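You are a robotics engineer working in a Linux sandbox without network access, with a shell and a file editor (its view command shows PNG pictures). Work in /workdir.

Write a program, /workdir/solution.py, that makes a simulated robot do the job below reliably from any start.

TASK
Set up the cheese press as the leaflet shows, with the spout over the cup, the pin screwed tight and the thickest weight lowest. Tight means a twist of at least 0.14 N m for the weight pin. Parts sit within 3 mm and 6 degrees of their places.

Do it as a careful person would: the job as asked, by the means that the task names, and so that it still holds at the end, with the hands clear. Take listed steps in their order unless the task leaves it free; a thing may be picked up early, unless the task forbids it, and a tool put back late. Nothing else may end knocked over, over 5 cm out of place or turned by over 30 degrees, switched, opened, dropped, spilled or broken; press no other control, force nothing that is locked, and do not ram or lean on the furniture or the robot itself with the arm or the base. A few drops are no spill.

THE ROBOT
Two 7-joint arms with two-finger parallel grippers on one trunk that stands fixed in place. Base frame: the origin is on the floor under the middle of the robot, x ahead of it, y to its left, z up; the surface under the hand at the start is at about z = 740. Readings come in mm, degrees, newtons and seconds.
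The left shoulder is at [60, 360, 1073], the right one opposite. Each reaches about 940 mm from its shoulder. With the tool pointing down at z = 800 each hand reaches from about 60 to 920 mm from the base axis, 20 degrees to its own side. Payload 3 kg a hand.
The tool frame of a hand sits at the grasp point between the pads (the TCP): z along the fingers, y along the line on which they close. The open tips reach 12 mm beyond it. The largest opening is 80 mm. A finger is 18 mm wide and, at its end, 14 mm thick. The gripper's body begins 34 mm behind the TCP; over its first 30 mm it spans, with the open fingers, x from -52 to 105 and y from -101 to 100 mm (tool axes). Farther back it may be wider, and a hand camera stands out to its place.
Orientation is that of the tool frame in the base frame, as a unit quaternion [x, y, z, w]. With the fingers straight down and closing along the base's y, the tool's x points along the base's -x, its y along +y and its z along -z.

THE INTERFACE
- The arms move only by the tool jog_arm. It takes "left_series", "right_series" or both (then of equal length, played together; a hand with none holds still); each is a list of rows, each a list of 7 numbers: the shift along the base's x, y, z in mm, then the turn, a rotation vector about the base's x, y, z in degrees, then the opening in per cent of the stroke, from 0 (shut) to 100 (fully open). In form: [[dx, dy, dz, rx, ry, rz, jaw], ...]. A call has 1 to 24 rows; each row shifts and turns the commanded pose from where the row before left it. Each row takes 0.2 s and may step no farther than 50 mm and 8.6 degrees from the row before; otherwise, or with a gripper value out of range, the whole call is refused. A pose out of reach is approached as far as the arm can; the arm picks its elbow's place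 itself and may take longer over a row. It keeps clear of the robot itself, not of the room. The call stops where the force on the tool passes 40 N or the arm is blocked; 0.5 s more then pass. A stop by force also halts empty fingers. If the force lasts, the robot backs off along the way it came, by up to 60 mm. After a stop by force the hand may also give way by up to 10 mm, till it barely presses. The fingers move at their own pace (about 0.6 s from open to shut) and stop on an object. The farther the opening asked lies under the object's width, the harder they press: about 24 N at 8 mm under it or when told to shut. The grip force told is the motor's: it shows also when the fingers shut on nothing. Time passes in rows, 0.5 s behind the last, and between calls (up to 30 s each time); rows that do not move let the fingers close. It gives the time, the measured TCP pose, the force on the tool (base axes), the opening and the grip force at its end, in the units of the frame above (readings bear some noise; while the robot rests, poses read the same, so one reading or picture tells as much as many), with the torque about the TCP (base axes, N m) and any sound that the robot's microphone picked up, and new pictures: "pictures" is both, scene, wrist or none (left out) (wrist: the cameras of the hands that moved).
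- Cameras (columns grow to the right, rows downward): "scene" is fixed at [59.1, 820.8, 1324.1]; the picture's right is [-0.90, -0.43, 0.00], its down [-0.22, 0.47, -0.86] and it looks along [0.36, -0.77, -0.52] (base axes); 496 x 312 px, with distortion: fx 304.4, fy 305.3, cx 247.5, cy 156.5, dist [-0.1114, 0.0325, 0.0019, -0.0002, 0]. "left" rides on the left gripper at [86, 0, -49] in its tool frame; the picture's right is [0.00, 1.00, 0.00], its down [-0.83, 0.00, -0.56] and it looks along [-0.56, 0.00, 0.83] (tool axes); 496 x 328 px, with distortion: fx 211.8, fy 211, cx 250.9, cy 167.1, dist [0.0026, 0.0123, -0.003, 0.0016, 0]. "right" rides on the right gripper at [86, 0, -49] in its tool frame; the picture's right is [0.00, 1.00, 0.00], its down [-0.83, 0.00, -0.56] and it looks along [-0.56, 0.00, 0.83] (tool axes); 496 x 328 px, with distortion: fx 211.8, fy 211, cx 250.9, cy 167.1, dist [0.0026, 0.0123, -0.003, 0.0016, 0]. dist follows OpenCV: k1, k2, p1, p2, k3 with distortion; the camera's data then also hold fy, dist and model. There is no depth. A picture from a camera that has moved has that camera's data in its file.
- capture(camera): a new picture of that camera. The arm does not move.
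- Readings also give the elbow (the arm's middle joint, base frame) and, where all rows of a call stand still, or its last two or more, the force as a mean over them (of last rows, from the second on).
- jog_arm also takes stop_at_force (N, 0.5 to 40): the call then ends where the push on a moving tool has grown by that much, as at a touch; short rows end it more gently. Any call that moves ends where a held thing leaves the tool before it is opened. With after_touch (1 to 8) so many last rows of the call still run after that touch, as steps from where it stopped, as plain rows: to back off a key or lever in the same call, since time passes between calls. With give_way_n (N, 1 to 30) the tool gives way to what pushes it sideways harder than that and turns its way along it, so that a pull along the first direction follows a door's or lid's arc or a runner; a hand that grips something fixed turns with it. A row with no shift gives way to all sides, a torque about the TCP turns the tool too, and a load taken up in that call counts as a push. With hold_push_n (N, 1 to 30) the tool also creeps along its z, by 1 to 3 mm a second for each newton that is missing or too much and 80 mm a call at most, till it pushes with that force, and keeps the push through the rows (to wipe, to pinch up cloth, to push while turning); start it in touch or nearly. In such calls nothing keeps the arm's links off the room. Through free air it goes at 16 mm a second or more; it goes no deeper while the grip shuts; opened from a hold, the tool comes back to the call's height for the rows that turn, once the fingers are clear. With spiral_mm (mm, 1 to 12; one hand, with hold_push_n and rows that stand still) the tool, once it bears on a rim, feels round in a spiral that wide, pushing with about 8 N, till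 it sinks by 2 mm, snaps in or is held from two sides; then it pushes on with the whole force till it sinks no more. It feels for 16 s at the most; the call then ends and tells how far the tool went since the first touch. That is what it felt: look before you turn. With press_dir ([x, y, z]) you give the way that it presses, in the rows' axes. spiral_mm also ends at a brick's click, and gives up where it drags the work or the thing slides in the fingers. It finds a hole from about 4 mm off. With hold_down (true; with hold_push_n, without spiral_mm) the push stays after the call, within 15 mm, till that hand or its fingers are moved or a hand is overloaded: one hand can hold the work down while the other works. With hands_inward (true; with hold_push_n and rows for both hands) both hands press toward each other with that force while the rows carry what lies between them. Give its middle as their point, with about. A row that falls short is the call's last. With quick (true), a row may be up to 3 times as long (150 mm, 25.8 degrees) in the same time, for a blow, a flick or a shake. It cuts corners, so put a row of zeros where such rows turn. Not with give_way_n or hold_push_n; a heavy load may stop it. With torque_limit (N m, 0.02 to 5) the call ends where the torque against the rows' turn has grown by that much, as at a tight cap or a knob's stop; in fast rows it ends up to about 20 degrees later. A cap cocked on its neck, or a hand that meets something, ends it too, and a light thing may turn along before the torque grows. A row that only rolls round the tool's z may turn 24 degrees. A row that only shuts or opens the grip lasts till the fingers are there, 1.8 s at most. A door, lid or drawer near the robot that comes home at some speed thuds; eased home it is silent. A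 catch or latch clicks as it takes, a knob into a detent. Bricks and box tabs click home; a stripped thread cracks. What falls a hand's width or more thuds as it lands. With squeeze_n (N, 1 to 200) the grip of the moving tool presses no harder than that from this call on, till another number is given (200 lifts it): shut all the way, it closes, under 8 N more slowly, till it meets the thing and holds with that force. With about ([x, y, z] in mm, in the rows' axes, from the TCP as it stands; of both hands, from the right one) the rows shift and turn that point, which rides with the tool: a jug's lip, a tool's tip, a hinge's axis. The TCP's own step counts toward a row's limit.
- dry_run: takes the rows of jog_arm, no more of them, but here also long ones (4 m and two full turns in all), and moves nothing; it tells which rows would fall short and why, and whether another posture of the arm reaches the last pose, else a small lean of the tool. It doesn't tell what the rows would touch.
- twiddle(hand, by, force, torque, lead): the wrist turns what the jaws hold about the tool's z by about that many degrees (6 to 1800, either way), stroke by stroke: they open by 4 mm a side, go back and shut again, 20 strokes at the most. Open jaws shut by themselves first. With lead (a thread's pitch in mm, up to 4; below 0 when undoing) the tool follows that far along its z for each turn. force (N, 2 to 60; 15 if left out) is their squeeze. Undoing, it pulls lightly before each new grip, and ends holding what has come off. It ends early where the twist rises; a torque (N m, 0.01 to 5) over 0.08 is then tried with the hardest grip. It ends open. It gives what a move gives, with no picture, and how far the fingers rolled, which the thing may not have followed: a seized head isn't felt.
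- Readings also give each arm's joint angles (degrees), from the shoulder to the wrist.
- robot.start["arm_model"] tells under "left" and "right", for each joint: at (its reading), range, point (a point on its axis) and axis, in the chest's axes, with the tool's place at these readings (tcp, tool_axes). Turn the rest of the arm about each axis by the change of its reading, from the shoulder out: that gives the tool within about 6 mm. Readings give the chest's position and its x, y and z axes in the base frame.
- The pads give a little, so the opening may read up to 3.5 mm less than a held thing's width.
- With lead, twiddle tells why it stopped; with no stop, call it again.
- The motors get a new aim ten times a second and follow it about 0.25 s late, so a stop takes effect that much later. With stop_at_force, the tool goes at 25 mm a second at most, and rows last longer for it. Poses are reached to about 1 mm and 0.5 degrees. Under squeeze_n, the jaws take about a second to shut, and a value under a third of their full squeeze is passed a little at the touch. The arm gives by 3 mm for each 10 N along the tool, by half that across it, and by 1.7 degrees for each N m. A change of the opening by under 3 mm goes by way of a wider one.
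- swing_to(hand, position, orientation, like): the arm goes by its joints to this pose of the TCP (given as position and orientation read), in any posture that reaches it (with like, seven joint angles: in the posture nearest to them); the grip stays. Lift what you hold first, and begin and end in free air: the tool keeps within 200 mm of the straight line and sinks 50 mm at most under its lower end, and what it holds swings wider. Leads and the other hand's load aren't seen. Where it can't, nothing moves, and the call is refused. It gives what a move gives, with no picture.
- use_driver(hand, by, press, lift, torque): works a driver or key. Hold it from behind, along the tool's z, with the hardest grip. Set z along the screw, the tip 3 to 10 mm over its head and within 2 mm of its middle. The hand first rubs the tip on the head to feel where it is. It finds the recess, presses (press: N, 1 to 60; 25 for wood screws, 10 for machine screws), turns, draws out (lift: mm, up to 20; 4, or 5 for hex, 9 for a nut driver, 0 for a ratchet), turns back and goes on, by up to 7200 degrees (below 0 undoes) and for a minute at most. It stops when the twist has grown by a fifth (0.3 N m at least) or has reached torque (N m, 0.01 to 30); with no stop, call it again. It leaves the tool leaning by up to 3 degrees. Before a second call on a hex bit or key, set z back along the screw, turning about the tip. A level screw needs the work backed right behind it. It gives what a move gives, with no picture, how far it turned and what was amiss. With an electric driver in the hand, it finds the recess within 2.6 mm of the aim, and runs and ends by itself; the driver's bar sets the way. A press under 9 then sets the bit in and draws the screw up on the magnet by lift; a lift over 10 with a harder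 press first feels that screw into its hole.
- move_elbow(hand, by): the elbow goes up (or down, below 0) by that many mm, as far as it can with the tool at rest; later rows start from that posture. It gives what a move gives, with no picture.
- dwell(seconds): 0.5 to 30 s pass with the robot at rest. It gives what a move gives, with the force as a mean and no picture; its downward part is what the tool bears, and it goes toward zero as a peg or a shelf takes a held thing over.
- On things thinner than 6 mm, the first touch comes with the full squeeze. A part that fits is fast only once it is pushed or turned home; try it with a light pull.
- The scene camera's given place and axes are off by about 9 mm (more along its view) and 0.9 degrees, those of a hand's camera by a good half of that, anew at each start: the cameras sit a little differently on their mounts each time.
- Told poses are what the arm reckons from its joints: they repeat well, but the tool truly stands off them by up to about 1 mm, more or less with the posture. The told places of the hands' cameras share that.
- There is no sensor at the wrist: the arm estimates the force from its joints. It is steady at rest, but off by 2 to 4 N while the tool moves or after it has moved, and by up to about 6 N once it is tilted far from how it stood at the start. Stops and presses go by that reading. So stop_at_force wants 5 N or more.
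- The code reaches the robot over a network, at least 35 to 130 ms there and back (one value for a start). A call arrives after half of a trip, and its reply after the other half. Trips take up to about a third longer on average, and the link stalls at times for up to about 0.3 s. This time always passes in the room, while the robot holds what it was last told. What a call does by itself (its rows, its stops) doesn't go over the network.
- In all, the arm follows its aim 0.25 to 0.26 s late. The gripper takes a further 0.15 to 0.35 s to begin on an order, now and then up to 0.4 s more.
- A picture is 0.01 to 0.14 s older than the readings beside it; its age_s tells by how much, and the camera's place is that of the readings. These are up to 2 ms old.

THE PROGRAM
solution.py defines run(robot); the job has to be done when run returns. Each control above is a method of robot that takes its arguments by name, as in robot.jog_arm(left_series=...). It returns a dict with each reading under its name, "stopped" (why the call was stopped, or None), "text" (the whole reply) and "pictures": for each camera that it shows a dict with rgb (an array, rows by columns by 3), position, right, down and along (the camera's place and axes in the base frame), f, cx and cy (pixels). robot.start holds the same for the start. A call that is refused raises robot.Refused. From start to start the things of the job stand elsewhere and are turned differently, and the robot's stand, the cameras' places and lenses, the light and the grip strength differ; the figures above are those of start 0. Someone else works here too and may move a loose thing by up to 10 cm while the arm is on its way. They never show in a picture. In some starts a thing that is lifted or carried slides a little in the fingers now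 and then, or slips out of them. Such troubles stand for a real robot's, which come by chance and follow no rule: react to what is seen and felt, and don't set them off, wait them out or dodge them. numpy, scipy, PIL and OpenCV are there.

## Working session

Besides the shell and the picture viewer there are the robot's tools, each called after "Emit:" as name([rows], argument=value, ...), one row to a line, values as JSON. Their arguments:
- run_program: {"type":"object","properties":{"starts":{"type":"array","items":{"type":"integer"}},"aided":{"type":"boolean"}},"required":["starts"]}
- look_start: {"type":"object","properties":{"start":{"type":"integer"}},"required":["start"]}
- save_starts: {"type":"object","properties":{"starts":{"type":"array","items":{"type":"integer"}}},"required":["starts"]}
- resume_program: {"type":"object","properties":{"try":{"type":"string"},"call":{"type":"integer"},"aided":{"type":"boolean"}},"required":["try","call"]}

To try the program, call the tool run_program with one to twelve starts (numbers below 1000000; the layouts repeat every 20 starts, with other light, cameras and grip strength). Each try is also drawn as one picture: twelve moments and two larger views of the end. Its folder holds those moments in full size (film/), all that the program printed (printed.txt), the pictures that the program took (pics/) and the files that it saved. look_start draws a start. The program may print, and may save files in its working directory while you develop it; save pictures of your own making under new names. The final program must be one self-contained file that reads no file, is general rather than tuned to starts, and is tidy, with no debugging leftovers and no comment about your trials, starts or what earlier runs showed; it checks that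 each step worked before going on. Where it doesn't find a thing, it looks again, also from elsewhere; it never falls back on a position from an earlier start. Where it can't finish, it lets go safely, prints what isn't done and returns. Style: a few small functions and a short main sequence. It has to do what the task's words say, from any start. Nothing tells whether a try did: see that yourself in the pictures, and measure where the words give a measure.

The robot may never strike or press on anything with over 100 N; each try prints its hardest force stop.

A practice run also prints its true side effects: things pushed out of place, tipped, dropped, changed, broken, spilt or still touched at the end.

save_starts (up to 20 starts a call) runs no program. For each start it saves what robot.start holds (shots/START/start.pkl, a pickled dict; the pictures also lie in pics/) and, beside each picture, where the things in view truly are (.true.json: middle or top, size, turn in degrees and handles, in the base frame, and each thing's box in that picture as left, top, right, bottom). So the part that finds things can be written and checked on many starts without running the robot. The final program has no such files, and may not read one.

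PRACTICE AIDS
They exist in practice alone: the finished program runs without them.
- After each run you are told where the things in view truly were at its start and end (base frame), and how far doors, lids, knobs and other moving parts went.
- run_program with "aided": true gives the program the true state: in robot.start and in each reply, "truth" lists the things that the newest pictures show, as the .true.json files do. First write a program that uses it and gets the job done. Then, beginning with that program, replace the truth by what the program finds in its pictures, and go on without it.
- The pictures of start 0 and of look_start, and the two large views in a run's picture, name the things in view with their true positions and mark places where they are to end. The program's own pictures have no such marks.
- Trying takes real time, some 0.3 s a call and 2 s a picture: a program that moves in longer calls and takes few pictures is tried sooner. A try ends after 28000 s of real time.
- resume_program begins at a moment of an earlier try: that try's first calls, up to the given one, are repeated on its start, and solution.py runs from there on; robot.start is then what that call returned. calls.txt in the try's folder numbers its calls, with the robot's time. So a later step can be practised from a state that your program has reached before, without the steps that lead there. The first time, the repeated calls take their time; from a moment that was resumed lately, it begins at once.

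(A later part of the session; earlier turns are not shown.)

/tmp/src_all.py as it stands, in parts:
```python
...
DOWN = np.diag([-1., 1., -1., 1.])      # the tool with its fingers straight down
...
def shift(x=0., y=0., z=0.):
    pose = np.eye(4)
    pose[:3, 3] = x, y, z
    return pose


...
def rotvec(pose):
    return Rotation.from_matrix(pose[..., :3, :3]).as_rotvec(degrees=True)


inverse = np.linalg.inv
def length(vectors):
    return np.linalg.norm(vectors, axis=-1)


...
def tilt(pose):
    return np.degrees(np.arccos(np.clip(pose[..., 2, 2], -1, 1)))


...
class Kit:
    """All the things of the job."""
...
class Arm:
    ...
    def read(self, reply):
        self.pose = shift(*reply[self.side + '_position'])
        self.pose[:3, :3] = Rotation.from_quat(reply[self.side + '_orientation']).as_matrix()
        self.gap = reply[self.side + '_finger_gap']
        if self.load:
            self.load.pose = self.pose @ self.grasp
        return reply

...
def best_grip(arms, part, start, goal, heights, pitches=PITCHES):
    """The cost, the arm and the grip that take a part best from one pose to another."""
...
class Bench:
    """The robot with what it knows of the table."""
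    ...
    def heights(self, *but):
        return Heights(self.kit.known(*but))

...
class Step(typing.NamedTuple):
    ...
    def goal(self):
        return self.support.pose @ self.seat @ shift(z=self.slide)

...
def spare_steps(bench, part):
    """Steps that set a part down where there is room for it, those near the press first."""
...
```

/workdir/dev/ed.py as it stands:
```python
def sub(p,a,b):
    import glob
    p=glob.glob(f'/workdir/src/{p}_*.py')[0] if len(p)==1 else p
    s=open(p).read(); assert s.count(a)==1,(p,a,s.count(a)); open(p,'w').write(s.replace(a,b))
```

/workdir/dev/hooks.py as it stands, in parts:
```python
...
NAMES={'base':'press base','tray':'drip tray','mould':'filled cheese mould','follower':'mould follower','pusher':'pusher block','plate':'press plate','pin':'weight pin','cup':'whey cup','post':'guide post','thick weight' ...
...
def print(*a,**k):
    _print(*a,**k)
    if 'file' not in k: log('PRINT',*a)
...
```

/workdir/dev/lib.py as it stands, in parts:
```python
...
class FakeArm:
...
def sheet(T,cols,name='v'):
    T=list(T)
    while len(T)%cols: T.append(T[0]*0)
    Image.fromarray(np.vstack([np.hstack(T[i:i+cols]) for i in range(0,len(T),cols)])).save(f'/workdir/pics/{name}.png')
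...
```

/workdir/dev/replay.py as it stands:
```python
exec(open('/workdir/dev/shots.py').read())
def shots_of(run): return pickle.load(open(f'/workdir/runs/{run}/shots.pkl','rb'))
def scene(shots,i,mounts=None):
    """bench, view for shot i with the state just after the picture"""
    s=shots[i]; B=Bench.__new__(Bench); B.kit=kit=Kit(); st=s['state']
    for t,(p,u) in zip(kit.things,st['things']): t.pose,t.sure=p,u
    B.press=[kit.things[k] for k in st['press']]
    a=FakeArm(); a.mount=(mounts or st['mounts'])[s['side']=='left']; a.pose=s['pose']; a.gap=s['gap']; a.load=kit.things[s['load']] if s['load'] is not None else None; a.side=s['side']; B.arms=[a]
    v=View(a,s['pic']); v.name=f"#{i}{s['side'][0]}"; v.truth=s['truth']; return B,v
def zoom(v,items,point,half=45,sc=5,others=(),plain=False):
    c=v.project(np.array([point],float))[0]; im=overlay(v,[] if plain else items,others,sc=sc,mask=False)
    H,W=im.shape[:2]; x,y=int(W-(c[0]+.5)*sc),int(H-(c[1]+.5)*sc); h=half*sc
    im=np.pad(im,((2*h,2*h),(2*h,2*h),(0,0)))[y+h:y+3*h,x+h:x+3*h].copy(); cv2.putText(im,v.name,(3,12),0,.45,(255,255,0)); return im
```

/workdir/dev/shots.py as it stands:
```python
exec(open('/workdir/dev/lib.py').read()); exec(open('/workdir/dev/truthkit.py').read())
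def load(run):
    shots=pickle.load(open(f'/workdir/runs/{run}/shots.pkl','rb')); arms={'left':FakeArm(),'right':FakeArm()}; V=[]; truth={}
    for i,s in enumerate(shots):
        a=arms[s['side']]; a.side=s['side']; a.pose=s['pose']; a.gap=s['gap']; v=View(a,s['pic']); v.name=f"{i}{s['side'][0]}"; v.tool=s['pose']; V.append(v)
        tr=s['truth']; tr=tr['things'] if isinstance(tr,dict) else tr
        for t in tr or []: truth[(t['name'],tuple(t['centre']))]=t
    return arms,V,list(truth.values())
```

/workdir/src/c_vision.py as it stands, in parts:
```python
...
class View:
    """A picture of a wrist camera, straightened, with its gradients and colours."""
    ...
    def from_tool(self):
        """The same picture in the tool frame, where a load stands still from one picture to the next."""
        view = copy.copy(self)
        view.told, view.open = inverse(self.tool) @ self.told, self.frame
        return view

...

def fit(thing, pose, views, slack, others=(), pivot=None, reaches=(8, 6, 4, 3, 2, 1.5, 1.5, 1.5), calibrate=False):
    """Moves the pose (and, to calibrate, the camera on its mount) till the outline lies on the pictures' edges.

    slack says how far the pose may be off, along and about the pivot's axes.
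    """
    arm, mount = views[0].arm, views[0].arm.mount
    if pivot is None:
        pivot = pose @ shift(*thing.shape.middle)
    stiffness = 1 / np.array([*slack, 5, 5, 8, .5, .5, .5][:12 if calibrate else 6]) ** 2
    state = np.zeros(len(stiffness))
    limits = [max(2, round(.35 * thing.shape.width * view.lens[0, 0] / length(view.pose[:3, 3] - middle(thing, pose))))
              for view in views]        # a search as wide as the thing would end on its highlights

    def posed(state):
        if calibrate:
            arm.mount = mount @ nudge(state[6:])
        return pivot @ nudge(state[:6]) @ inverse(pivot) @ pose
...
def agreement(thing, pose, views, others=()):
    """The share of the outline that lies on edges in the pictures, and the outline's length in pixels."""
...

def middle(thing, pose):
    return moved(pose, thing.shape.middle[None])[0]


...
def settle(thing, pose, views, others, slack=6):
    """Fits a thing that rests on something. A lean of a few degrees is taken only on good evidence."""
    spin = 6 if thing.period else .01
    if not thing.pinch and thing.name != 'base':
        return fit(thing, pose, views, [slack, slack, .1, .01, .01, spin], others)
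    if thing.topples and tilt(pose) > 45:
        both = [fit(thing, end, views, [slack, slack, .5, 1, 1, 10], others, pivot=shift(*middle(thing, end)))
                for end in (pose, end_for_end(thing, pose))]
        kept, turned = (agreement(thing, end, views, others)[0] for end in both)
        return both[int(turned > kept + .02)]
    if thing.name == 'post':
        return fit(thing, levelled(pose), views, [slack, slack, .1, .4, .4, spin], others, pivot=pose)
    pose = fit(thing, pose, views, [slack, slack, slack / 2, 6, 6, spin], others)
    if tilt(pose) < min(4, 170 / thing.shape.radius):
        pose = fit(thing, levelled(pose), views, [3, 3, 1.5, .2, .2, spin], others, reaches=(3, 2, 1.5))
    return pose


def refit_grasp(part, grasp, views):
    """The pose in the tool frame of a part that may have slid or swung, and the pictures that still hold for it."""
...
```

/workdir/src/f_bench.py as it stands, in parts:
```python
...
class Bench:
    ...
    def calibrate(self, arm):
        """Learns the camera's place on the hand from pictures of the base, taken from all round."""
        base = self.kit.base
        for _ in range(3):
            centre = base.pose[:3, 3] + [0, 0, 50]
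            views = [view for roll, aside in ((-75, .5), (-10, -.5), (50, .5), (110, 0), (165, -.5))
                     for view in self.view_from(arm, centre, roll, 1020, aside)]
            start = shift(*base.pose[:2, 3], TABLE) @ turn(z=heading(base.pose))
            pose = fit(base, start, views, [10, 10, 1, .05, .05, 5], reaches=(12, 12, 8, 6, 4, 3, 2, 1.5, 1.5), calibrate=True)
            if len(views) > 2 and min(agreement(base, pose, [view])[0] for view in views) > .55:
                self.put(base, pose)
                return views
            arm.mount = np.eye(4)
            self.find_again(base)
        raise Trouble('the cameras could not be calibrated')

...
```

```bash
cd /workdir && grep -E "search|calibrated|plan" runs/014_start12/log.txt | cut -c1-170; ls runs/014_start12 runs/014_start12/film; cat > dev/st.py <<'E'
exec(open('/workdir/dev/replay.py').read())
def bench_at(path):
    st=pickle.load(open(path,'rb')); B=Bench(types.SimpleNamespace(start=st['start'])); kit=B.kit
    for t,(p,s) in zip(kit.things,st['things']): t.pose,t.sure=p,s
    B.press=[kit.things[i] for i in st['press']]; return B
def states(run): return sorted(glob.glob(f'/workdir/runs/{run}/state_*.pkl'),key=lambda f:int(f.split('_')[-1][:-4]))
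if __name__=='__main__':
  for f in states(sys.argv[1]):
    B=bench_at(f); kit=B.kit; H=B.heights(kit.pin); stop=spare_steps(B,kit.pin)[0]
    c,a,g=best_grip(B.arms,kit.pin,kit.pin.pose,stop.goal(),H); print(f,len(B.press),c,a and a.side,g is not None and tilt(g@DOWN))
E
OMP_NUM_THREADS=1 python3 dev/st.py 014_start12
```

```text
[22 37s 57r]   search base 8 True [649.4 -28.  740.1] h0.0 t2.9 0.57 7035 err=[-2.1  5.2  1. ] tilt 0 yaw 0.0
[32 57s 89r] calibrated right 5 [-1.9 -0.2  2.8] [-0.4, -0.53, -0.05] [651.9 -32.2 740. ] h-0.0 t0.0
[43 80s 123r] calibrated left 4 [-7.4 -0.1 -6.3] [0.51, 0.42, -0.38] [651.4 -33.6 739.9] h-0.1 t0.0
[43 80s 126r]   search leaflet 13 True [806.2 -32.6 740. ] h0.1 t0.0 0.68 4272 
[43 80s 129r]   search board 13 True [ 591.6 -322.6  740. ] h-0.0 t0.0 0.87 6364 err=[ -0.4  -0.6 -10. ] tilt 0 yaw -0.0
[43 80s 131r]   search board 13 True [575.9 244.4 740. ] h-0.7 t0.0 0.84 5159 err=[-16.1 566.4 -10. ] tilt 0 yaw -0.7
[43 80s 142r]   search plate 13 True [665.1 198.3 757.6] h179.4 t0.1 0.88 6178 err=[ 0.1 -1.7  0.6] tilt 0 yaw 0.4
[43 80s 145r]   search mould 13 True [488.6 422.1 747. ] h-0.0 t7.4 0.85 1477 err=[ 0.3 -0.7  0.7] tilt 8
[43 80s 161r]   search tray 13 True [476.1 142.2 748.6] h178.8 t0.1 0.81 6390 err=[ 0.  -1.2  0.1] tilt 0 yaw 0.8
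[43 80s 163r]   search follower 13 True [ 629.5 -315.7  748.7] h-0.0 t0.0 0.90 2126 err=[-0.5 -0.7  0.7] tilt 0
[43 80s 164r]   search thick weight 13 True [ 448.6 -464.3  748.4] h-0.0 t0.0 0.90 1128 err=[-0.4 -0.3  0.4] tilt 0
[43 80s 166r]   search medium weight 13 True [ 431.8 -126.3  740.6] h0.0 t0.0 0.93 1736 err=[-0.2 -0.3  0.6] tilt 0
[43 80s 168r]   search thin weight 13 True [ 824.6 -327.4  740.8] h0.0 t0.0 0.87 1193 err=[-0.4 -0.4  0.8] tilt 0
[43 80s 185r]   search post 13 True [ 717.4 -202.6  748. ] h-0.0 t0.3 0.77 1569 err=[-0.  -0.5  0. ] tilt 0
[43 80s 198r]   search post 13 True [ 716.4 -256.8  748. ] h-0.0 t0.2 0.72 1212 err=[-0.4 -0.1  0. ] tilt 0
[43 80s 214r]   search post 13 True [ 715.5 -312.7  748. ] h0.0 t0.4 0.70 1245 err=[-1.  -0.5  0. ] tilt 0
[43 80s 227r]   search post 13 True [ 716.  -367.5  748. ] h0.0 t0.3 0.75 980 err=[-0.6 -0.4  0. ] tilt 0
[43 80s 235r]   search pusher 13 True [ 693.  -567.3  741.1] h-0.0 t0.0 0.86 861 err=[-1.  -0.3  1.1] tilt 0
[43 80s 272r]   search cup 13 True [ 839.  -429.4  741.5] h0.0 t0.0 0.87 1120 err=[-1.  -0.4  1.5] tilt 0
[43 80s 326r]   search pin 13 True [ 750.5 -116.6  740.5] h0.0 t0.0 0.84 845 err=[-0.5 -0.6  0.5] tilt 0
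[43 80s 327r]  plan cup direct right pitch 0
[73 162s 456r]  plan post direct right pitch 0
[97 196s 523r]  plan post direct right pitch 0
[120 228s 594r]  plan post direct right pitch 0
[143 262s 669r]  plan post direct right pitch 0
[166 296s 744r]  plan tray VIA [ 501.6 -232.6  748. ] h-0.0 t0.0 left pitch 0
[193 348s 845r]  plan tray direct right pitch 10
[223 400s 950r]  plan mould direct left pitch 0
[258 457s 1065r]  plan follower direct right pitch 0
[273 484s 1109r]   search follower 3 True [ 573.9 -262.7  749.2] h0.0 t0.0 0.95 729 err=[-0.1 -0.7  1.2] tilt 0
[273 484s 1110r]  plan follower direct right pitch 0
[298 523s 1184r]  plan pusher direct right pitch 0
[323 564s 1262r]  plan plate direct left pitch 0
runs/014_start12:
calls.txt
film
film.png
log.txt
pics
printed.txt
shots.pkl
solution.py
state_120.pkl
state_143.pkl
state_166.pkl
state_223.pkl
state_258.pkl
state_298.pkl
state_323.pkl
state_354.pkl
state_43.pkl
state_73.pkl
state_97.pkl

runs/014_start12/film:
00_0s.png
01_27s.png
02_57s.png
03_111s.png
04_144s.png
05_181s.png
06_224s.png
07_280s.png
08_352s.png
09_435s.png
10_540s.png
11_654s.png
/workdir/runs/014_start12/state_43.pkl 1 6.1115680996521355 right 9.999999999999975
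/workdir/runs/014_start12/state_73.pkl 2 6.1115680996521355 right 9.999999999999975
/workdir/runs/014_start12/state_97.pkl 3 5.932427585568723 right 9.999999999999902
/workdir/runs/014_start12/state_120.pkl 4 3.378002210348242 right 10.000000000000012
/workdir/runs/014_start12/state_143.pkl 5 3.2307807974200795 right 10.000000000000012
/workdir/runs/014_start12/state_166.pkl 6 3.2307807974200795 right 10.000000000000012
/workdir/runs/014_start12/state_223.pkl 7 2.6830690036745395 right 9.999999999999975
/workdir/runs/014_start12/state_258.pkl 8 4.033089618946218 right 9.999999999999975
/workdir/runs/014_start12/state_298.pkl 9 4.033089618946218 right 9.999999999999975
/workdir/runs/014_start12/state_323.pkl 10 4.033089618946218 right 9.999999999999975
/workdir/runs/014_start12/state_354.pkl 11 inf None False
```

View /workdir/runs/014_start12/film.png

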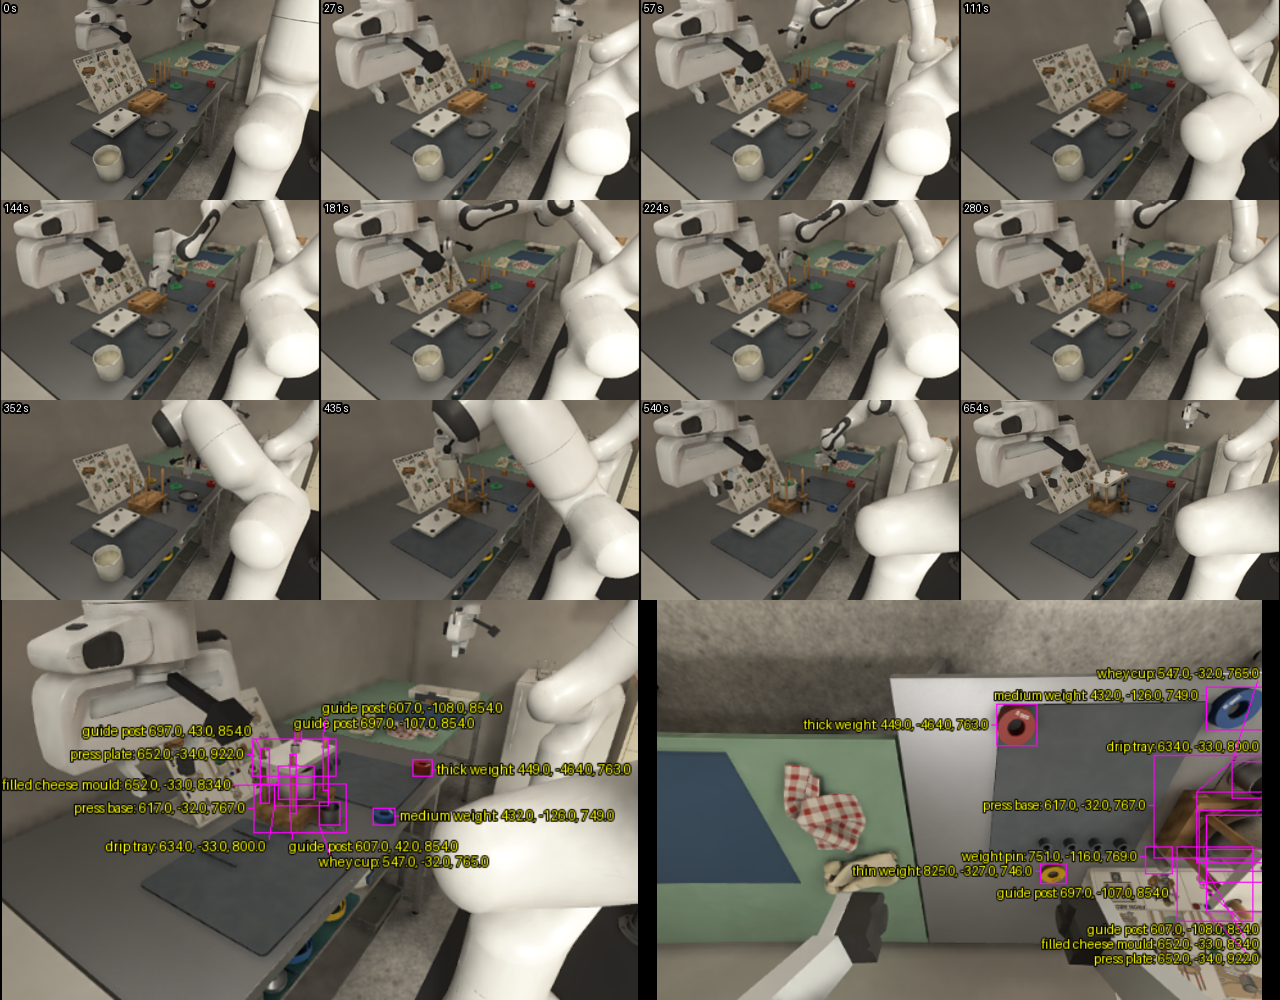

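```bash
cd /workdir/runs && for r in 014_*; do echo == $r; awk '/STEP cup/,0' $r/log.txt | grep -E "search|PRINT|False|again|VIA|sound|pitch [1-9]" | cut -c1-170; grep -E "inserted" $r/log.txt | sed 's/.*inserted//; s/ F .*//' | awk '{printf "%s ", $NF}'; echo; done
```

```text
== 014_start1
[74 154s 449r]   inserted False off [-0.7 -0.4 13.9] F [-1.2, 0.6, 0.2]
[344 560s 1287r]  plan pin direct right pitch 42
[431 864s 1928r]  plan thin weight direct right pitch 10
[462 910s 2017r] PRINT The press is set up.
13.9] ] ] 0.6] -0.3] 0.7] 2.4] -0.7] -0.4] 0.7] 0.4] 1.6] ] ] 0.2] 
== 014_start10
[144 258s 654r]   inserted False off [-0.2 -0.2 32.1] F [0.3, 1.0, -0.2]
[181 310s 776r]  plan tray VIA [ 491.7 -231.7  747.9] h179.9 t0.0 right pitch 0
[209 360s 884r]  plan tray direct right pitch 10
[391 808s 1799r]  plan thick weight direct right pitch 10
[415 847s 1877r]  plan medium weight direct right pitch 10
[473 933s 2044r] PRINT The press is set up.
] 0.6] 0.8] 32.1] 0.9] 0.5] 1.1] 1.7] ] -0.5] -0.1] 0.6] 1.7] -1.3] 0.4] 0.5] 
== 014_start12
[166 296s 744r]  plan tray VIA [ 501.6 -232.6  748. ] h-0.0 t0.0 left pitch 0
[193 348s 845r]  plan tray direct right pitch 10
[266 474s 1091r]   #62 confirm follower False [ 630.  -315.1  747.6] h-0.0 t0.0 d [0. 0. 0.] 0.07 612 err=[ 39.  -37.1  -0.4] tilt 0
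[273 484s 1109r]   search follower 3 True [ 573.9 -262.7  749.2] h0.0 t0.0 0.95 729 err=[-0.1 -0.7  1.2] tilt 0
[273 484s 1109r]   approach again
[354 616s 1373r] PRINT pin: the pin is out of reach
[354 616s 1386r] PRINT pin: the pin is out of reach
[354 616s 1398r] PRINT pin: the pin is out of reach
[354 616s 1411r] PRINT pin: the pin is out of reach
[354 616s 1423r] PRINT pin: the pin is out of reach
[354 616s 1436r] PRINT pin: the pin is out of reach
[354 616s 1436r] PRINT Stopped: the pin could not be put in place. Not done: pin, thick weight, medium weight, thin weight
1.2] ] 0.7] 0.1] 0.6] 1.8] 0.6] -0.7] 0.3] ] -0.1] 
== 014_start17
[176 312s 768r]  plan tray direct left pitch 10
[205 360s 866r]  plan mould direct left pitch 20
[208 368s 879r]   approach again
[208 368s 880r]  plan mould direct left pitch 20
[323 550s 1232r]  plan pin direct right pitch 20
[365 774s 1709r]  plan thick weight direct right pitch 10
[447 905s 1957r] PRINT Not seen in place: tray, mould
1.9] 1.2] 1.] 1.3] 1.2] 0.8] 1.5] -0.2] 0.2] 0.6] 1.4] -2.2] 0.6] 0.7] 
== 014_start6
[46 86s 311r]  plan cup direct right pitch 10
[97 191s 475r]   inserted False off [-0.5 -0.2 31.5] F [-0.9, -1.0, -0.9]
[177 300s 702r]   inserted False off [-0.7  0.3 32.5] F [-0.7, -1.6, -0.9]
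[191 317s 740r]  plan tray direct left pitch 10
[377 752s 1588r]  plan thick weight direct right pitch 10
[457 876s 1811r] PRINT Not seen in place: tray
0.7] 31.5] 0.4] 0.7] 0.8] 32.5] 1.2] 1.2] -0.2] -0.5] -0.1] 0.3] 1.7] -1.8] ] 0.4] 
== 014_start8
[70 156s 430r]  plan post direct right pitch 20
[114 218s 549r]   inserted False off [-0.2 -0.5 31.4] F [0.6, -1.5, 0.9]
[235 404s 923r]  plan follower direct right pitch 10
[264 453s 1006r]   #61 confirm follower False [703.3  36.4 847.1] h85.4 t0.1 d [0. 0. 0.] 0.70 357 err=[-1.7  0.3 -1.9] tilt 0
[264 453s 1006r] PRINT follower: the follower does not sit in its place
[273 474s 1036r]   search follower 3 True [704.8  37.3 866.2] h85.5 t4.9 0.74 936 err=[-0.9  2.6 17.2] tilt 0
[283 489s 1061r] PRINT follower: the fingers missed it
[291 502s 1082r]   search follower 3 True [706.   36.8 851.7] h0.0 t0.0 0.85 693 err=[1.  0.8 2.7] tilt 0
[388 657s 1355r]  plan pin direct right pitch 42
[523 1052s 2092r] PRINT Not seen in place: tray, mould
1.1] 1.8] 31.4] 1.1] 0.8] 0.3] 1.6] -0.8] -0.2] -0.4] -2.1] 0.2] 2.1] -1.5] 0.6] 0.5] 
```

```bash
cd /workdir/runs && for r in 014_start1 014_start10 014_start6 014_start8; do echo == $r; grep -B6 -A9 "inserted False" $r/log.txt | sed 's/STOP stopped in \(row [0-9]*\).*stays\?[^[]*\[/STOP \1 [/; s/(\(right\|left\) hand): the force[^[]*\[/[/' | cut -c1-175 | grep -v "^--" ; done
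```

```text
== 014_start1
[66 145s 428r]   #21 inhand cup d [ 0.8  0.2 -0.3] [-0.   0.4  0. ] 0.72 641 err=[ 1.5 -0.7 -0.6] tilt 1
[66 145s 428r]   #21 confirm base True [607.8 -30.5 739.4] h1.7 t0.1 d [-0.1  0.1  0.1] 0.80 1794 err=[ 0.6 -0.6 -0.7] tilt 0 yaw -0.3
[69 148s 437r]   #22 inhand cup d [-0.4  0.   0.1] [ 0.2 -0.4 -0. ] 0.84 630 err=[ 1.8  0.  -1.4] tilt 1
[69 148s 437r]   #22 confirm base True [607.5 -30.2 739.4] h1.9 t0.2 d [-0.3  0.3  0. ] 0.75 1488 err=[ 0.2 -0.4 -0.7] tilt 0 yaw -0.1
[72 152s 444r]    jog_arm {'stop_at_force': 6} STOP stopped in row 6 [502.7, -33.6, 780.0] F [-0.1, -0.1, 1.5] T [0.03, 0.0, -0.17] gap 51.0 right joints allow a turn about th
[73 153s 446r]    jog_arm {'stop_at_force': 6} STOP stopped in row 2 [502.9, -33.9, 779.7] F [-1.3, -0.3, 0.6] T [0.04, -0.22, -0.2] gap 51.0 right joints allow a turn about t
[74 154s 449r]   inserted False off [-0.7 -0.4 13.9] F [-1.2, 0.6, 0.2]
[77 157s 455r]   #23 inhand cup d [ 0.8  0.2 -0.6] [-0.2  2.   0. ] 0.70 623 err=[ 1.5 -0.6 -0. ] tilt 3
[77 157s 456r]   #23 confirm base True [608.1 -30.3 739.4] h1.8 t0.2 d [ 0.6 -0.1 -0. ] 0.87 1579 err=[ 0.8 -0.5 -0.7] tilt 0 yaw -0.2
[80 160s 463r]   #24 inhand cup d [-0.2  0.1  0.2] [ 0.1 -0.2  0. ] 0.67 637 err=[ 1.7 -0.4 -0.7] tilt 0
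[80 160s 463r]   #24 confirm base True [607.8 -30.4 739.4] h1.7 t0.2 d [-0.2 -0.   0. ] 0.82 1608 err=[ 0.6 -0.5 -0.6] tilt 0 yaw -0.3
[83 163s 472r]   #25 inhand cup d [-0.7 -0.3 -0.4] [ 0.1 -0.6 -0. ] 0.92 631 err=[ 1.6 -0.7 -0.4] tilt 0
[83 163s 472r]   #25 confirm base True [607.6 -30.3 739.6] h1.7 t0.1 d [-0.3  0.1  0.1] 0.71 1476 err=[ 0.3 -0.3 -0.5] tilt 0 yaw -0.3
[86 167s 481r]    jog_arm {'stop_at_force': 6} STOP stopped in row 8 [504.1, -33.6, 776.7] F [-0.5, 1.2, 2.0] T [0.09, -0.21, -0.12] gap 51.0 right joints allow a turn about t
[86 167s 481r]   inserted True off [ 0.9 -0.1  1. ] F [-0.5, 1.2, 2.0]
[90 172s 490r]   #26 confirm cup True [503.3 -33.6 743.1] h16.7 t0.0 d [-1.7 -0.1 -0.9] 0.75 590 err=[ 0.3 -0.6 -0.9] tilt 0
== 014_start10
[136 249s 629r]   #36 inhand post d [ 0.6  1.3 -0.4] [ 0.2 -0.4 -0. ] 0.92 323 err=[-0.4  0.6  0.1] tilt 0
[136 249s 629r]   #36 confirm base True [433.9 -65.1 740. ] h-87.0 t0.1 d [ 0.1 -0.3 -0.2] 0.88 1362 err=[0.2 0.1 0.1] tilt 0 yaw -0.0
[139 253s 638r]   #37 inhand post d [ 0.2 -0.3  0.2] [0.2 1.8 0. ] 0.88 319 err=[-1.3 -1.  -0.1] tilt 0
[139 253s 638r]   #37 confirm base True [434.  -65.2 740. ] h-87.0 t0.2 d [ 0.  -0.1 -0. ] 0.84 1450 err=[ 0.3 -0.   0.1] tilt 0 yaw -0.0
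[142 256s 648r]    jog_arm {'stop_at_force': 6} STOP stopped in row 6 [509.0, -15.3, 948.2] F [0.2, 1.5, 1.5] T [-0.14, 0.15, 0.12] gap 13.3 right joints allow a turn about th
[143 257s 651r]    jog_arm {'stop_at_force': 6} STOP stopped in row 3 [508.9, -15.6, 948.2] F [0.2, 0.2, 2.0] T [-0.02, 0.13, 0.16] gap 13.3 right joints allow a turn about th
[144 258s 654r]   inserted False off [-0.2 -0.2 32.1] F [0.3, 1.0, -0.2]
[147 260s 661r]   #38 inhand post d [-0.5  0.1 -0.4] [-0.1 -1.6 -0. ] 0.90 326 err=[0.3 1.3 0.2] tilt 1
[147 260s 661r]   #38 confirm base True [434.2 -65.  739.9] h-87.0 t0.2 d [ 0.2  0.1 -0.1] 0.86 1342 err=[0.5 0.1 0. ] tilt 0 yaw -0.0
[150 264s 670r]   #39 inhand post d [ 0.  -0.1 -0. ] [-0.   0.1 -0. ] 0.88 326 err=[0.  0.7 0.3] tilt 0
[150 264s 670r]   #39 confirm base True [434.1 -64.9 739.9] h-87.1 t0.3 d [-0.1  0.1 -0.1] 0.81 1486 err=[ 0.5  0.2 -0. ] tilt 0 yaw -0.1
[154 270s 684r]    jog_arm {'stop_at_force': 6} STOP stopped in row 7 [508.6, -16.7, 925.2] F [-0.1, 0.3, 1.7] T [0.07, -0.02, 0.13] gap 13.3 right joints allow a turn about t
[154 270s 684r]   inserted True off [-0.1 -0.   0.9] F [-0.1, 0.3, 1.7]
[158 275s 694r]   #40 confirm post True [506.2 -16.8 768.6] h22.6 t0.1 d [ 0.1 -1.1 -0. ] 0.85 208 err=[0.1 0.3 0.6] tilt 0
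[158 275s 694r]  placed post [ 0.5 -0.7  0.9] h109.7 t0.3 True
[158 275s 694r] STEP post (robot calls took 491r)
== 014_start6
[89 182s 456r]   #26 inhand post d [-0.   1.4 -0.8] [ 0.4  0.2 -0. ] 0.89 297 err=[0.6 0.9 0.9] tilt 0
[89 182s 456r]   #26 confirm base True [470.7 -93.1 740.5] h88.5 t0.1 d [-0.2 -0.1 -0.4] 0.82 2374 err=[-0.2  0.6  0.5] tilt 0 yaw -0.5
[92 185s 464r]   #27 inhand post d [-0.1 -0.4 -0.4] [ 0.  -2.1 -0. ] 0.87 295 err=[2.9 3.  0.6] tilt 0
[92 185s 464r]   #27 confirm base True [470.9 -93.2 740.2] h88.5 t0.2 d [ 0.2 -0.  -0.3] 0.84 2697 err=[0.  0.6 0.1] tilt 0 yaw -0.5
[95 189s 471r]    jog_arm {'stop_at_force': 6} STOP stopped in row 5 [397.8, -47.0, 948.2] F [0.3, -2.4, 0.9] T [0.29, 0.1, -0.08] gap 13.3 right joints allow a turn about the
[96 190s 473r]    jog_arm {'stop_at_force': 6} STOP stopped in row 3 [398.0, -46.7, 948.2] F [-0.3, -0.9, 0.4] T [0.23, -0.06, -0.07] gap 13.3 right joints allow a turn about 
[97 191s 475r]   inserted False off [-0.5 -0.2 31.5] F [-0.9, -1.0, -0.9]
[100 193s 480r]   #28 inhand post d [ 0.2  0.  -0.1] [-0.1  1.7 -0. ] 0.88 307 err=[1.6 1.5 0.5] tilt 2
[100 193s 480r]   #28 confirm base True [471.  -93.3 740.4] h88.4 t0.2 d [ 0.1 -0.1  0.2] 0.81 2307 err=[0.1 0.4 0.3] tilt 0 yaw -0.6
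[103 196s 489r]   #29 inhand post d [-0.   0.   0.2] [-0.   0.3 -0. ] 0.81 308 err=[0.7 1.9 1.4] tilt 1
[103 196s 489r]   #29 confirm base True [470.9 -93.3 740.2] h88.5 t0.2 d [-0.   0.  -0.2] 0.85 2671 err=[0.1 0.5 0.1] tilt 0 yaw -0.5
[107 202s 503r]    jog_arm {'stop_at_force': 6} STOP stopped in row 7 [398.2, -46.9, 925.3] F [0.5, -1.4, 0.9] T [0.01, 0.05, 0.0] gap 13.3 right joints allow a turn about the
[107 202s 503r]   inserted True off [0.4 0.1 0.4] F [0.5, -1.4, 0.9]
[111 208s 513r]   #30 confirm post True [397.3 -46.3 768.9] h3.6 t0.1 d [-0.1 -0.1 -0. ] 0.86 204 err=[0.2 0.7 0.9] tilt 0
[111 208s 513r]  placed post [ 0.  -0.1  0.4] h-84.9 t0.2 True
[111 208s 513r] STEP post (robot calls took 318r)
[169 291s 681r]   #43 inhand post d [ 1.2 -0.1 -1.4] [ 0.  -0.2  0. ] 0.93 306 err=[-0.4  0.3  1.4] tilt 0
[169 291s 681r]   #43 confirm base True [470.8 -93.3 740.9] h88.4 t0.2 d [-0.1 -0.   0.3] 0.89 1827 err=[-0.1  0.5  0.8] tilt 0 yaw -0.6
[172 295s 690r]   #44 inhand post d [-0.1  0.3  0.9] [0.1 1.4 0. ] 0.92 324 err=[-1.3 -0.2  1.3] tilt 1
[172 295s 691r]   #44 confirm base True [470.8 -93.3 740.7] h88.5 t0.3 d [ 0.  -0.  -0.1] 0.89 2015 err=[-0.   0.4  0.7] tilt 0 yaw -0.5
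[175 298s 698r]    jog_arm {'stop_at_force': 6} STOP stopped in row 6 [547.0, -140.5, 946.9] F [-1.2, -1.2, -0.6] T [0.09, 0.04, 0.01] gap 13.3 right joints allow a turn about
[176 299s 700r]    jog_arm {'stop_at_force': 6} STOP stopped in row 3 [547.3, -140.2, 946.5] F [-1.2, -1.9, -0.5] T [0.17, -0.05, 0.0] gap 13.3 right joints allow a turn about
[177 300s 702r]   inserted False off [-0.7  0.3 32.5] F [-0.7, -1.6, -0.9]
[180 302s 708r]   #45 inhand post d [ 0.6  0.1 -1.1] [ 0.2 -1.1 -0. ] 0.92 322 err=[0.  0.7 1.7] tilt 1
[180 302s 709r]   #45 confirm base True [470.9 -93.2 740.7] h88.5 t0.3 d [ 0.2  0.1 -0. ] 0.91 1754 err=[0.1 0.5 0.7] tilt 0 yaw -0.5
[183 306s 716r]   #46 inhand post d [0.1 0.  0. ] [-0.  0.  0.] 0.89 322 err=[-0.3  0.4  1. ] tilt 1
[183 306s 716r]   #46 confirm base True [471.  -93.2 740.5] h88.5 t0.3 d [ 0.1 -0.  -0.2] 0.85 1992 err=[0.3 0.5 0.4] tilt 0 yaw -0.5
[187 312s 729r]    jog_arm {'stop_at_force': 6} STOP stopped in row 6 [547.9, -140.2, 923.9] F [-1.2, -2.1, 0.5] T [0.12, 0.09, 0.05] gap 13.3 right joints allow a turn about 
[187 312s 729r]   inserted True off [-0.1 -0.1  1.2] F [-1.2, -2.1, 0.5]
[191 317s 737r]   #47 confirm post True [ 544.4 -140.7  769.3] h33.7 t0.1 d [ 0.  -0.8 -0. ] 0.86 205 err=[-0.6  0.4  1.3] tilt 0
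[191 317s 737r]  placed post [-0.5  0.6  1.2] h-54.9 t0.3 True
[191 317s 737r] STEP tray (robot calls took 539r)
== 014_start8
[106 208s 529r]   #29 inhand post d [-0.3  1.8  0.2] [ 0.2 -0.7  0. ] 0.81 280 err=[-0.8  0.5 -0.2] tilt 0
[106 208s 529r]   #29 confirm base True [704.3  34.6 738.7] h3.0 t0.1 d [-0.3  0.   1.8] 0.93 2162 err=[ 0.1  0.8 -1.3] tilt 0 yaw 0.0
[109 212s 539r]   #30 inhand post d [ 0.1 -0.4  0.2] [-0.   1.3  0. ] 0.83 278 err=[-2.9 -0.4 -0.5] tilt 1
[109 212s 539r]   #30 confirm base True [704.4  34.2 738.7] h3.0 t0.1 d [ 0.1 -0.4  0. ] 0.92 2385 err=[ 0.2  0.4 -1.3] tilt 0 yaw 0.0
[112 216s 546r]    jog_arm {'stop_at_force': 6} STOP stopped in row 8 [753.6, -37.8, 947.4] F [0.5, -2.5, 0.3] T [0.29, -0.01, 0.05] gap 13.3 right joints allow a turn about t
[113 217s 548r]    jog_arm {'stop_at_force': 6} STOP stopped in row 3 [753.6, -37.8, 947.4] F [0.3, -2.7, 0.8] T [0.3, -0.08, 0.12] gap 13.3 right joints allow a turn about th
[114 218s 549r]   inserted False off [-0.2 -0.5 31.4] F [0.6, -1.5, 0.9]
[117 220s 555r]   #31 inhand post d [ 0.4  0.1 -0.1] [-0.1 -1.3  0. ] 0.82 275 err=[-1.  -0.1 -0.1] tilt 1
[117 220s 555r]   #31 confirm base True [704.3  34.2 738.9] h3.0 t0.1 d [-0.1  0.   0.1] 0.93 2137 err=[ 0.1  0.4 -1.1] tilt 0 yaw 0.0
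[120 224s 565r]   #32 inhand post d [ 0.1  0.  -0.2] [ 0.  -0.1  0. ] 0.85 274 err=[-1.6  0.7  0. ] tilt 1
[120 224s 565r]   #32 confirm base True [704.3  34.3 738.7] h3.0 t0.1 d [-0.   0.1 -0.1] 0.94 2395 err=[ 0.1  0.5 -1.2] tilt 0 yaw 0.0
[124 230s 581r]    jog_arm {'stop_at_force': 6} STOP stopped in row 7 [754.1, -38.8, 924.6] F [-1.5, -3.4, 2.6] T [0.61, -0.27, 0.22] gap 13.3 right joints allow a turn about 
[124 230s 581r]   inserted True off [ 0.1 -0.4  1.1] F [-1.5, -3.4, 2.6]
[128 236s 592r]   #33 confirm post True [752.  -38.7 767.9] h-17.1 t0.2 d [-0.9 -0.3  0. ] 0.84 194 err=[-2.1 -0.4 -0.1] tilt 0
[128 236s 592r]  placed post [-1.2 -0.4  1.1] h-20.2 t0.2 True
[128 236s 592r] STEP post (robot calls took 385r)
```

```bash
cd /workdir && cat > dev/t8.py <<'E'
exec(open('/workdir/dev/replay.py').read())
def evaluate(runs,verbose=False,names=None):
  R={}
  for run in runs:
    S=shots_of(run); last=None
    for i,s in enumerate(S):
        if s['load'] is None: last=None; continue
        if names and KIT.things[s['load']].name not in names: continue
        B,v=scene2(S,i); t=B.arms[0].load
        if last!=s['load']: g,vs=s['grasp0'],[]
        last=s['load']
        g2,vs=refit_grasp(t,g,vs[-2:]+[prep(B,v).from_tool()]); d=g2@inverse(g); g=g2
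        pose=v.tool@g; m=middle(t,pose)
        c=[x for x in s['truth'] or [] if x['name']==NAMES[t.name]]
        if not c: continue
        x=min(c,key=lambda x:length(m-x['centre'])); e=m-x['centre']
        final=i+1<len(S) and (S[i+1]['load'] is None or S[i+1]['pose'][2,3]>s['pose'][2,3])
        if final: R.setdefault(t.name,[]).append(np.r_[e,length(rotvec(d))])
        if verbose: print(run,i,t.name,len(vs),'d',d[:3,3],rotvec(d),'err',e,'*' if final else '')
  for k,e in R.items(): e=np.array(e); print(f'{k:14s} n={len(e)} rms xy {np.sqrt((e[:,:2]**2).sum(1).mean()):.2f} max {length(e[:,:2]).max():.2f} z {e[:,2].mean():.2f}+-{e[:,2].std():.2f} last turn {np.sort(e[:,3])[-4:]}')
KIT=Kit()
def scene2(shots,i):
    s=shots[i]; B=Bench.__new__(Bench); B.kit=kit=KIT; st=s['state']
    for t,(p,u) in zip(kit.things,st['things']): t.pose,t.sure=p,u
    B.press=[kit.things[k] for k in st['press']]
    a=FakeArm(); a.mount=st['mounts'][s['side']=='left']; a.pose=s['pose']; a.gap=s['gap']; a.load=kit.things[s['load']] if s['load'] is not None else None; a.side=s['side']; B.arms=[a]
    v=View(a,s['pic']); v.name=f"#{i}{s['side'][0]}"; v.truth=s['truth']; return B,v
def prep(B,v): return v
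RUNS=[os.path.basename(r) for r in sorted(glob.glob('/workdir/runs/014*'))]
if __name__=='__main__': evaluate(sys.argv[1:] or RUNS)
E
OMP_NUM_THREADS=1 python3 dev/t8.py; python3 - <<'E'
exec(open('/workdir/dev/ed.py').read())
sub('c',"def fit(thing, pose, views, slack, others=(), pivot=None, reaches=(8, 6, 4, 3, 2, 1.5, 1.5, 1.5), calibrate=False):","def pull(thing, pose, views, slack, others, pivot, reaches, calibrate=False):")
sub('c',"""    slack says how far the pose may be off, along and about the pivot's axes.
""","""    slack says how far the pose may be off, along and about the pivot's axes; reaches, how many pixels
    away edges are sought in each round.
""")
sub('c',"""    if pivot is None:
        pivot = pose @ shift(*thing.shape.middle)
""","")
sub('c','''def middle(thing, pose):''','''def fit(thing, pose, views, slack, others=(), pivot=None):
    """The pose that suits the pictures: one close by, unless one farther off is clearly better."""
    if pivot is None:
        pivot = pose @ shift(*thing.shape.middle)
    close, far = (pull(thing, pose, views, slack, others, pivot, reaches)
                  for reaches in ((2.5, 2, 1.5, 1.5), (8, 6, 4, 3, 2, 1.5, 1.5, 1.5)))
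    return far if agreement(thing, far, views, others)[0] > agreement(thing, close, views, others)[0] + .02 else close


def middle(thing, pose):''')
sub('c',"[3, 3, 1.5, .2, .2, spin], others, reaches=(3, 2, 1.5))","[3, 3, 1.5, .2, .2, spin], others)")
sub('f',"pose = fit(base, start, views, [10, 10, 1, .05, .05, 5], reaches=(12, 12, 8, 6, 4, 3, 2, 1.5, 1.5), calibrate=True)","pose = pull(base, start, views, [10, 10, 1, .05, .05, 5], (), start, (12, 12, 8, 6, 4, 3, 2, 1.5, 1.5), True)")
E
echo; OMP_NUM_THREADS=1 python3 dev/t8.py
```

```text
cup            n=7 rms xy 1.54 max 2.78 z -0.22+-0.86 last turn [0.34 0.41 0.73 1.56]
post           n=28 rms xy 1.47 max 4.16 z 0.30+-0.92 last turn [1.4  1.64 1.8  2.08]
tray           n=8 rms xy 1.15 max 1.71 z 0.99+-0.39 last turn [0.17 0.18 0.18 0.37]
mould          n=6 rms xy 1.39 max 1.99 z 0.62+-0.33 last turn [0.48 1.03 1.29 1.89]
follower       n=7 rms xy 1.08 max 1.55 z -0.15+-0.53 last turn [0.28 0.57 0.58 0.72]
pusher         n=6 rms xy 0.86 max 1.23 z -0.03+-0.89 last turn [0.17 0.17 0.19 0.47]
plate          n=6 rms xy 1.24 max 1.78 z 0.40+-0.78 last turn [0.06 0.07 0.22 0.4 ]
pin            n=5 rms xy 1.30 max 1.93 z -0.52+-0.95 last turn [0.21 0.41 0.49 0.7 ]
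thick weight   n=5 rms xy 0.89 max 1.21 z -0.24+-0.89 last turn [0.08 0.13 0.13 0.51]
medium weight  n=5 rms xy 1.06 max 1.44 z 0.43+-0.46 last turn [0.15 0.18 0.22 0.39]
thin weight    n=5 rms xy 1.09 max 1.38 z 0.04+-0.78 last turn [0.08 0.15 0.19 0.66]

cup            n=7 rms xy 1.63 max 2.77 z -0.27+-0.81 last turn [0.28 0.6  0.88 1.17]
post           n=28 rms xy 1.26 max 4.16 z 0.31+-0.93 last turn [0.34 1.12 1.4  2.15]
tray           n=8 rms xy 1.12 max 1.67 z 1.00+-0.40 last turn [0.15 0.17 0.19 0.37]
mould          n=6 rms xy 1.38 max 1.98 z 0.65+-0.35 last turn [0.41 0.57 0.7  2.9 ]
follower       n=7 rms xy 1.09 max 1.58 z -0.12+-0.51 last turn [0.28 0.42 0.54 0.54]
pusher         n=6 rms xy 0.86 max 1.23 z -0.05+-0.89 last turn [0.18 0.18 0.19 0.28]
plate          n=6 rms xy 1.23 max 1.78 z 0.35+-0.66 last turn [0.07 0.07 0.11 0.3 ]
pin            n=5 rms xy 1.26 max 1.93 z -0.53+-0.93 last turn [0.27 0.37 0.39 0.51]
thick weight   n=5 rms xy 0.89 max 1.20 z -0.26+-0.92 last turn [0.07 0.08 0.14 0.86]
medium weight  n=5 rms xy 1.06 max 1.45 z 0.43+-0.46 last turn [0.14 0.18 0.22 0.39]
thin weight    n=5 rms xy 1.10 max 1.39 z 0.04+-0.78 last turn [0.08 0.15 0.19 0.65]
```

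```bash
cd /workdir && cat > dev/t10.py <<'E'
exec(open('/workdir/dev/t8.py').read().split("if __name__=='__main__': eval")[0])
T=[]
for run,ids in (('014_start6',(26,27)),('014_start6',(43,44)),('014_start8',(29,30)),('014_start10',(36,37))):
    S=shots_of(run)
    for i in ids:
        B,v=scene2(S,i); t=B.arms[0].load; v.open=v.frame
        T.append(zoom(v,[(t,t.pose)],t.pose[:3,3],half=30,sc=7)); T.append(zoom(v,[],t.pose[:3,3],half=30,sc=7,plain=True))
sheet(T,4,'v')
E
OMP_NUM_THREADS=1 python3 dev/t10.py
```

```text
(no output)
```

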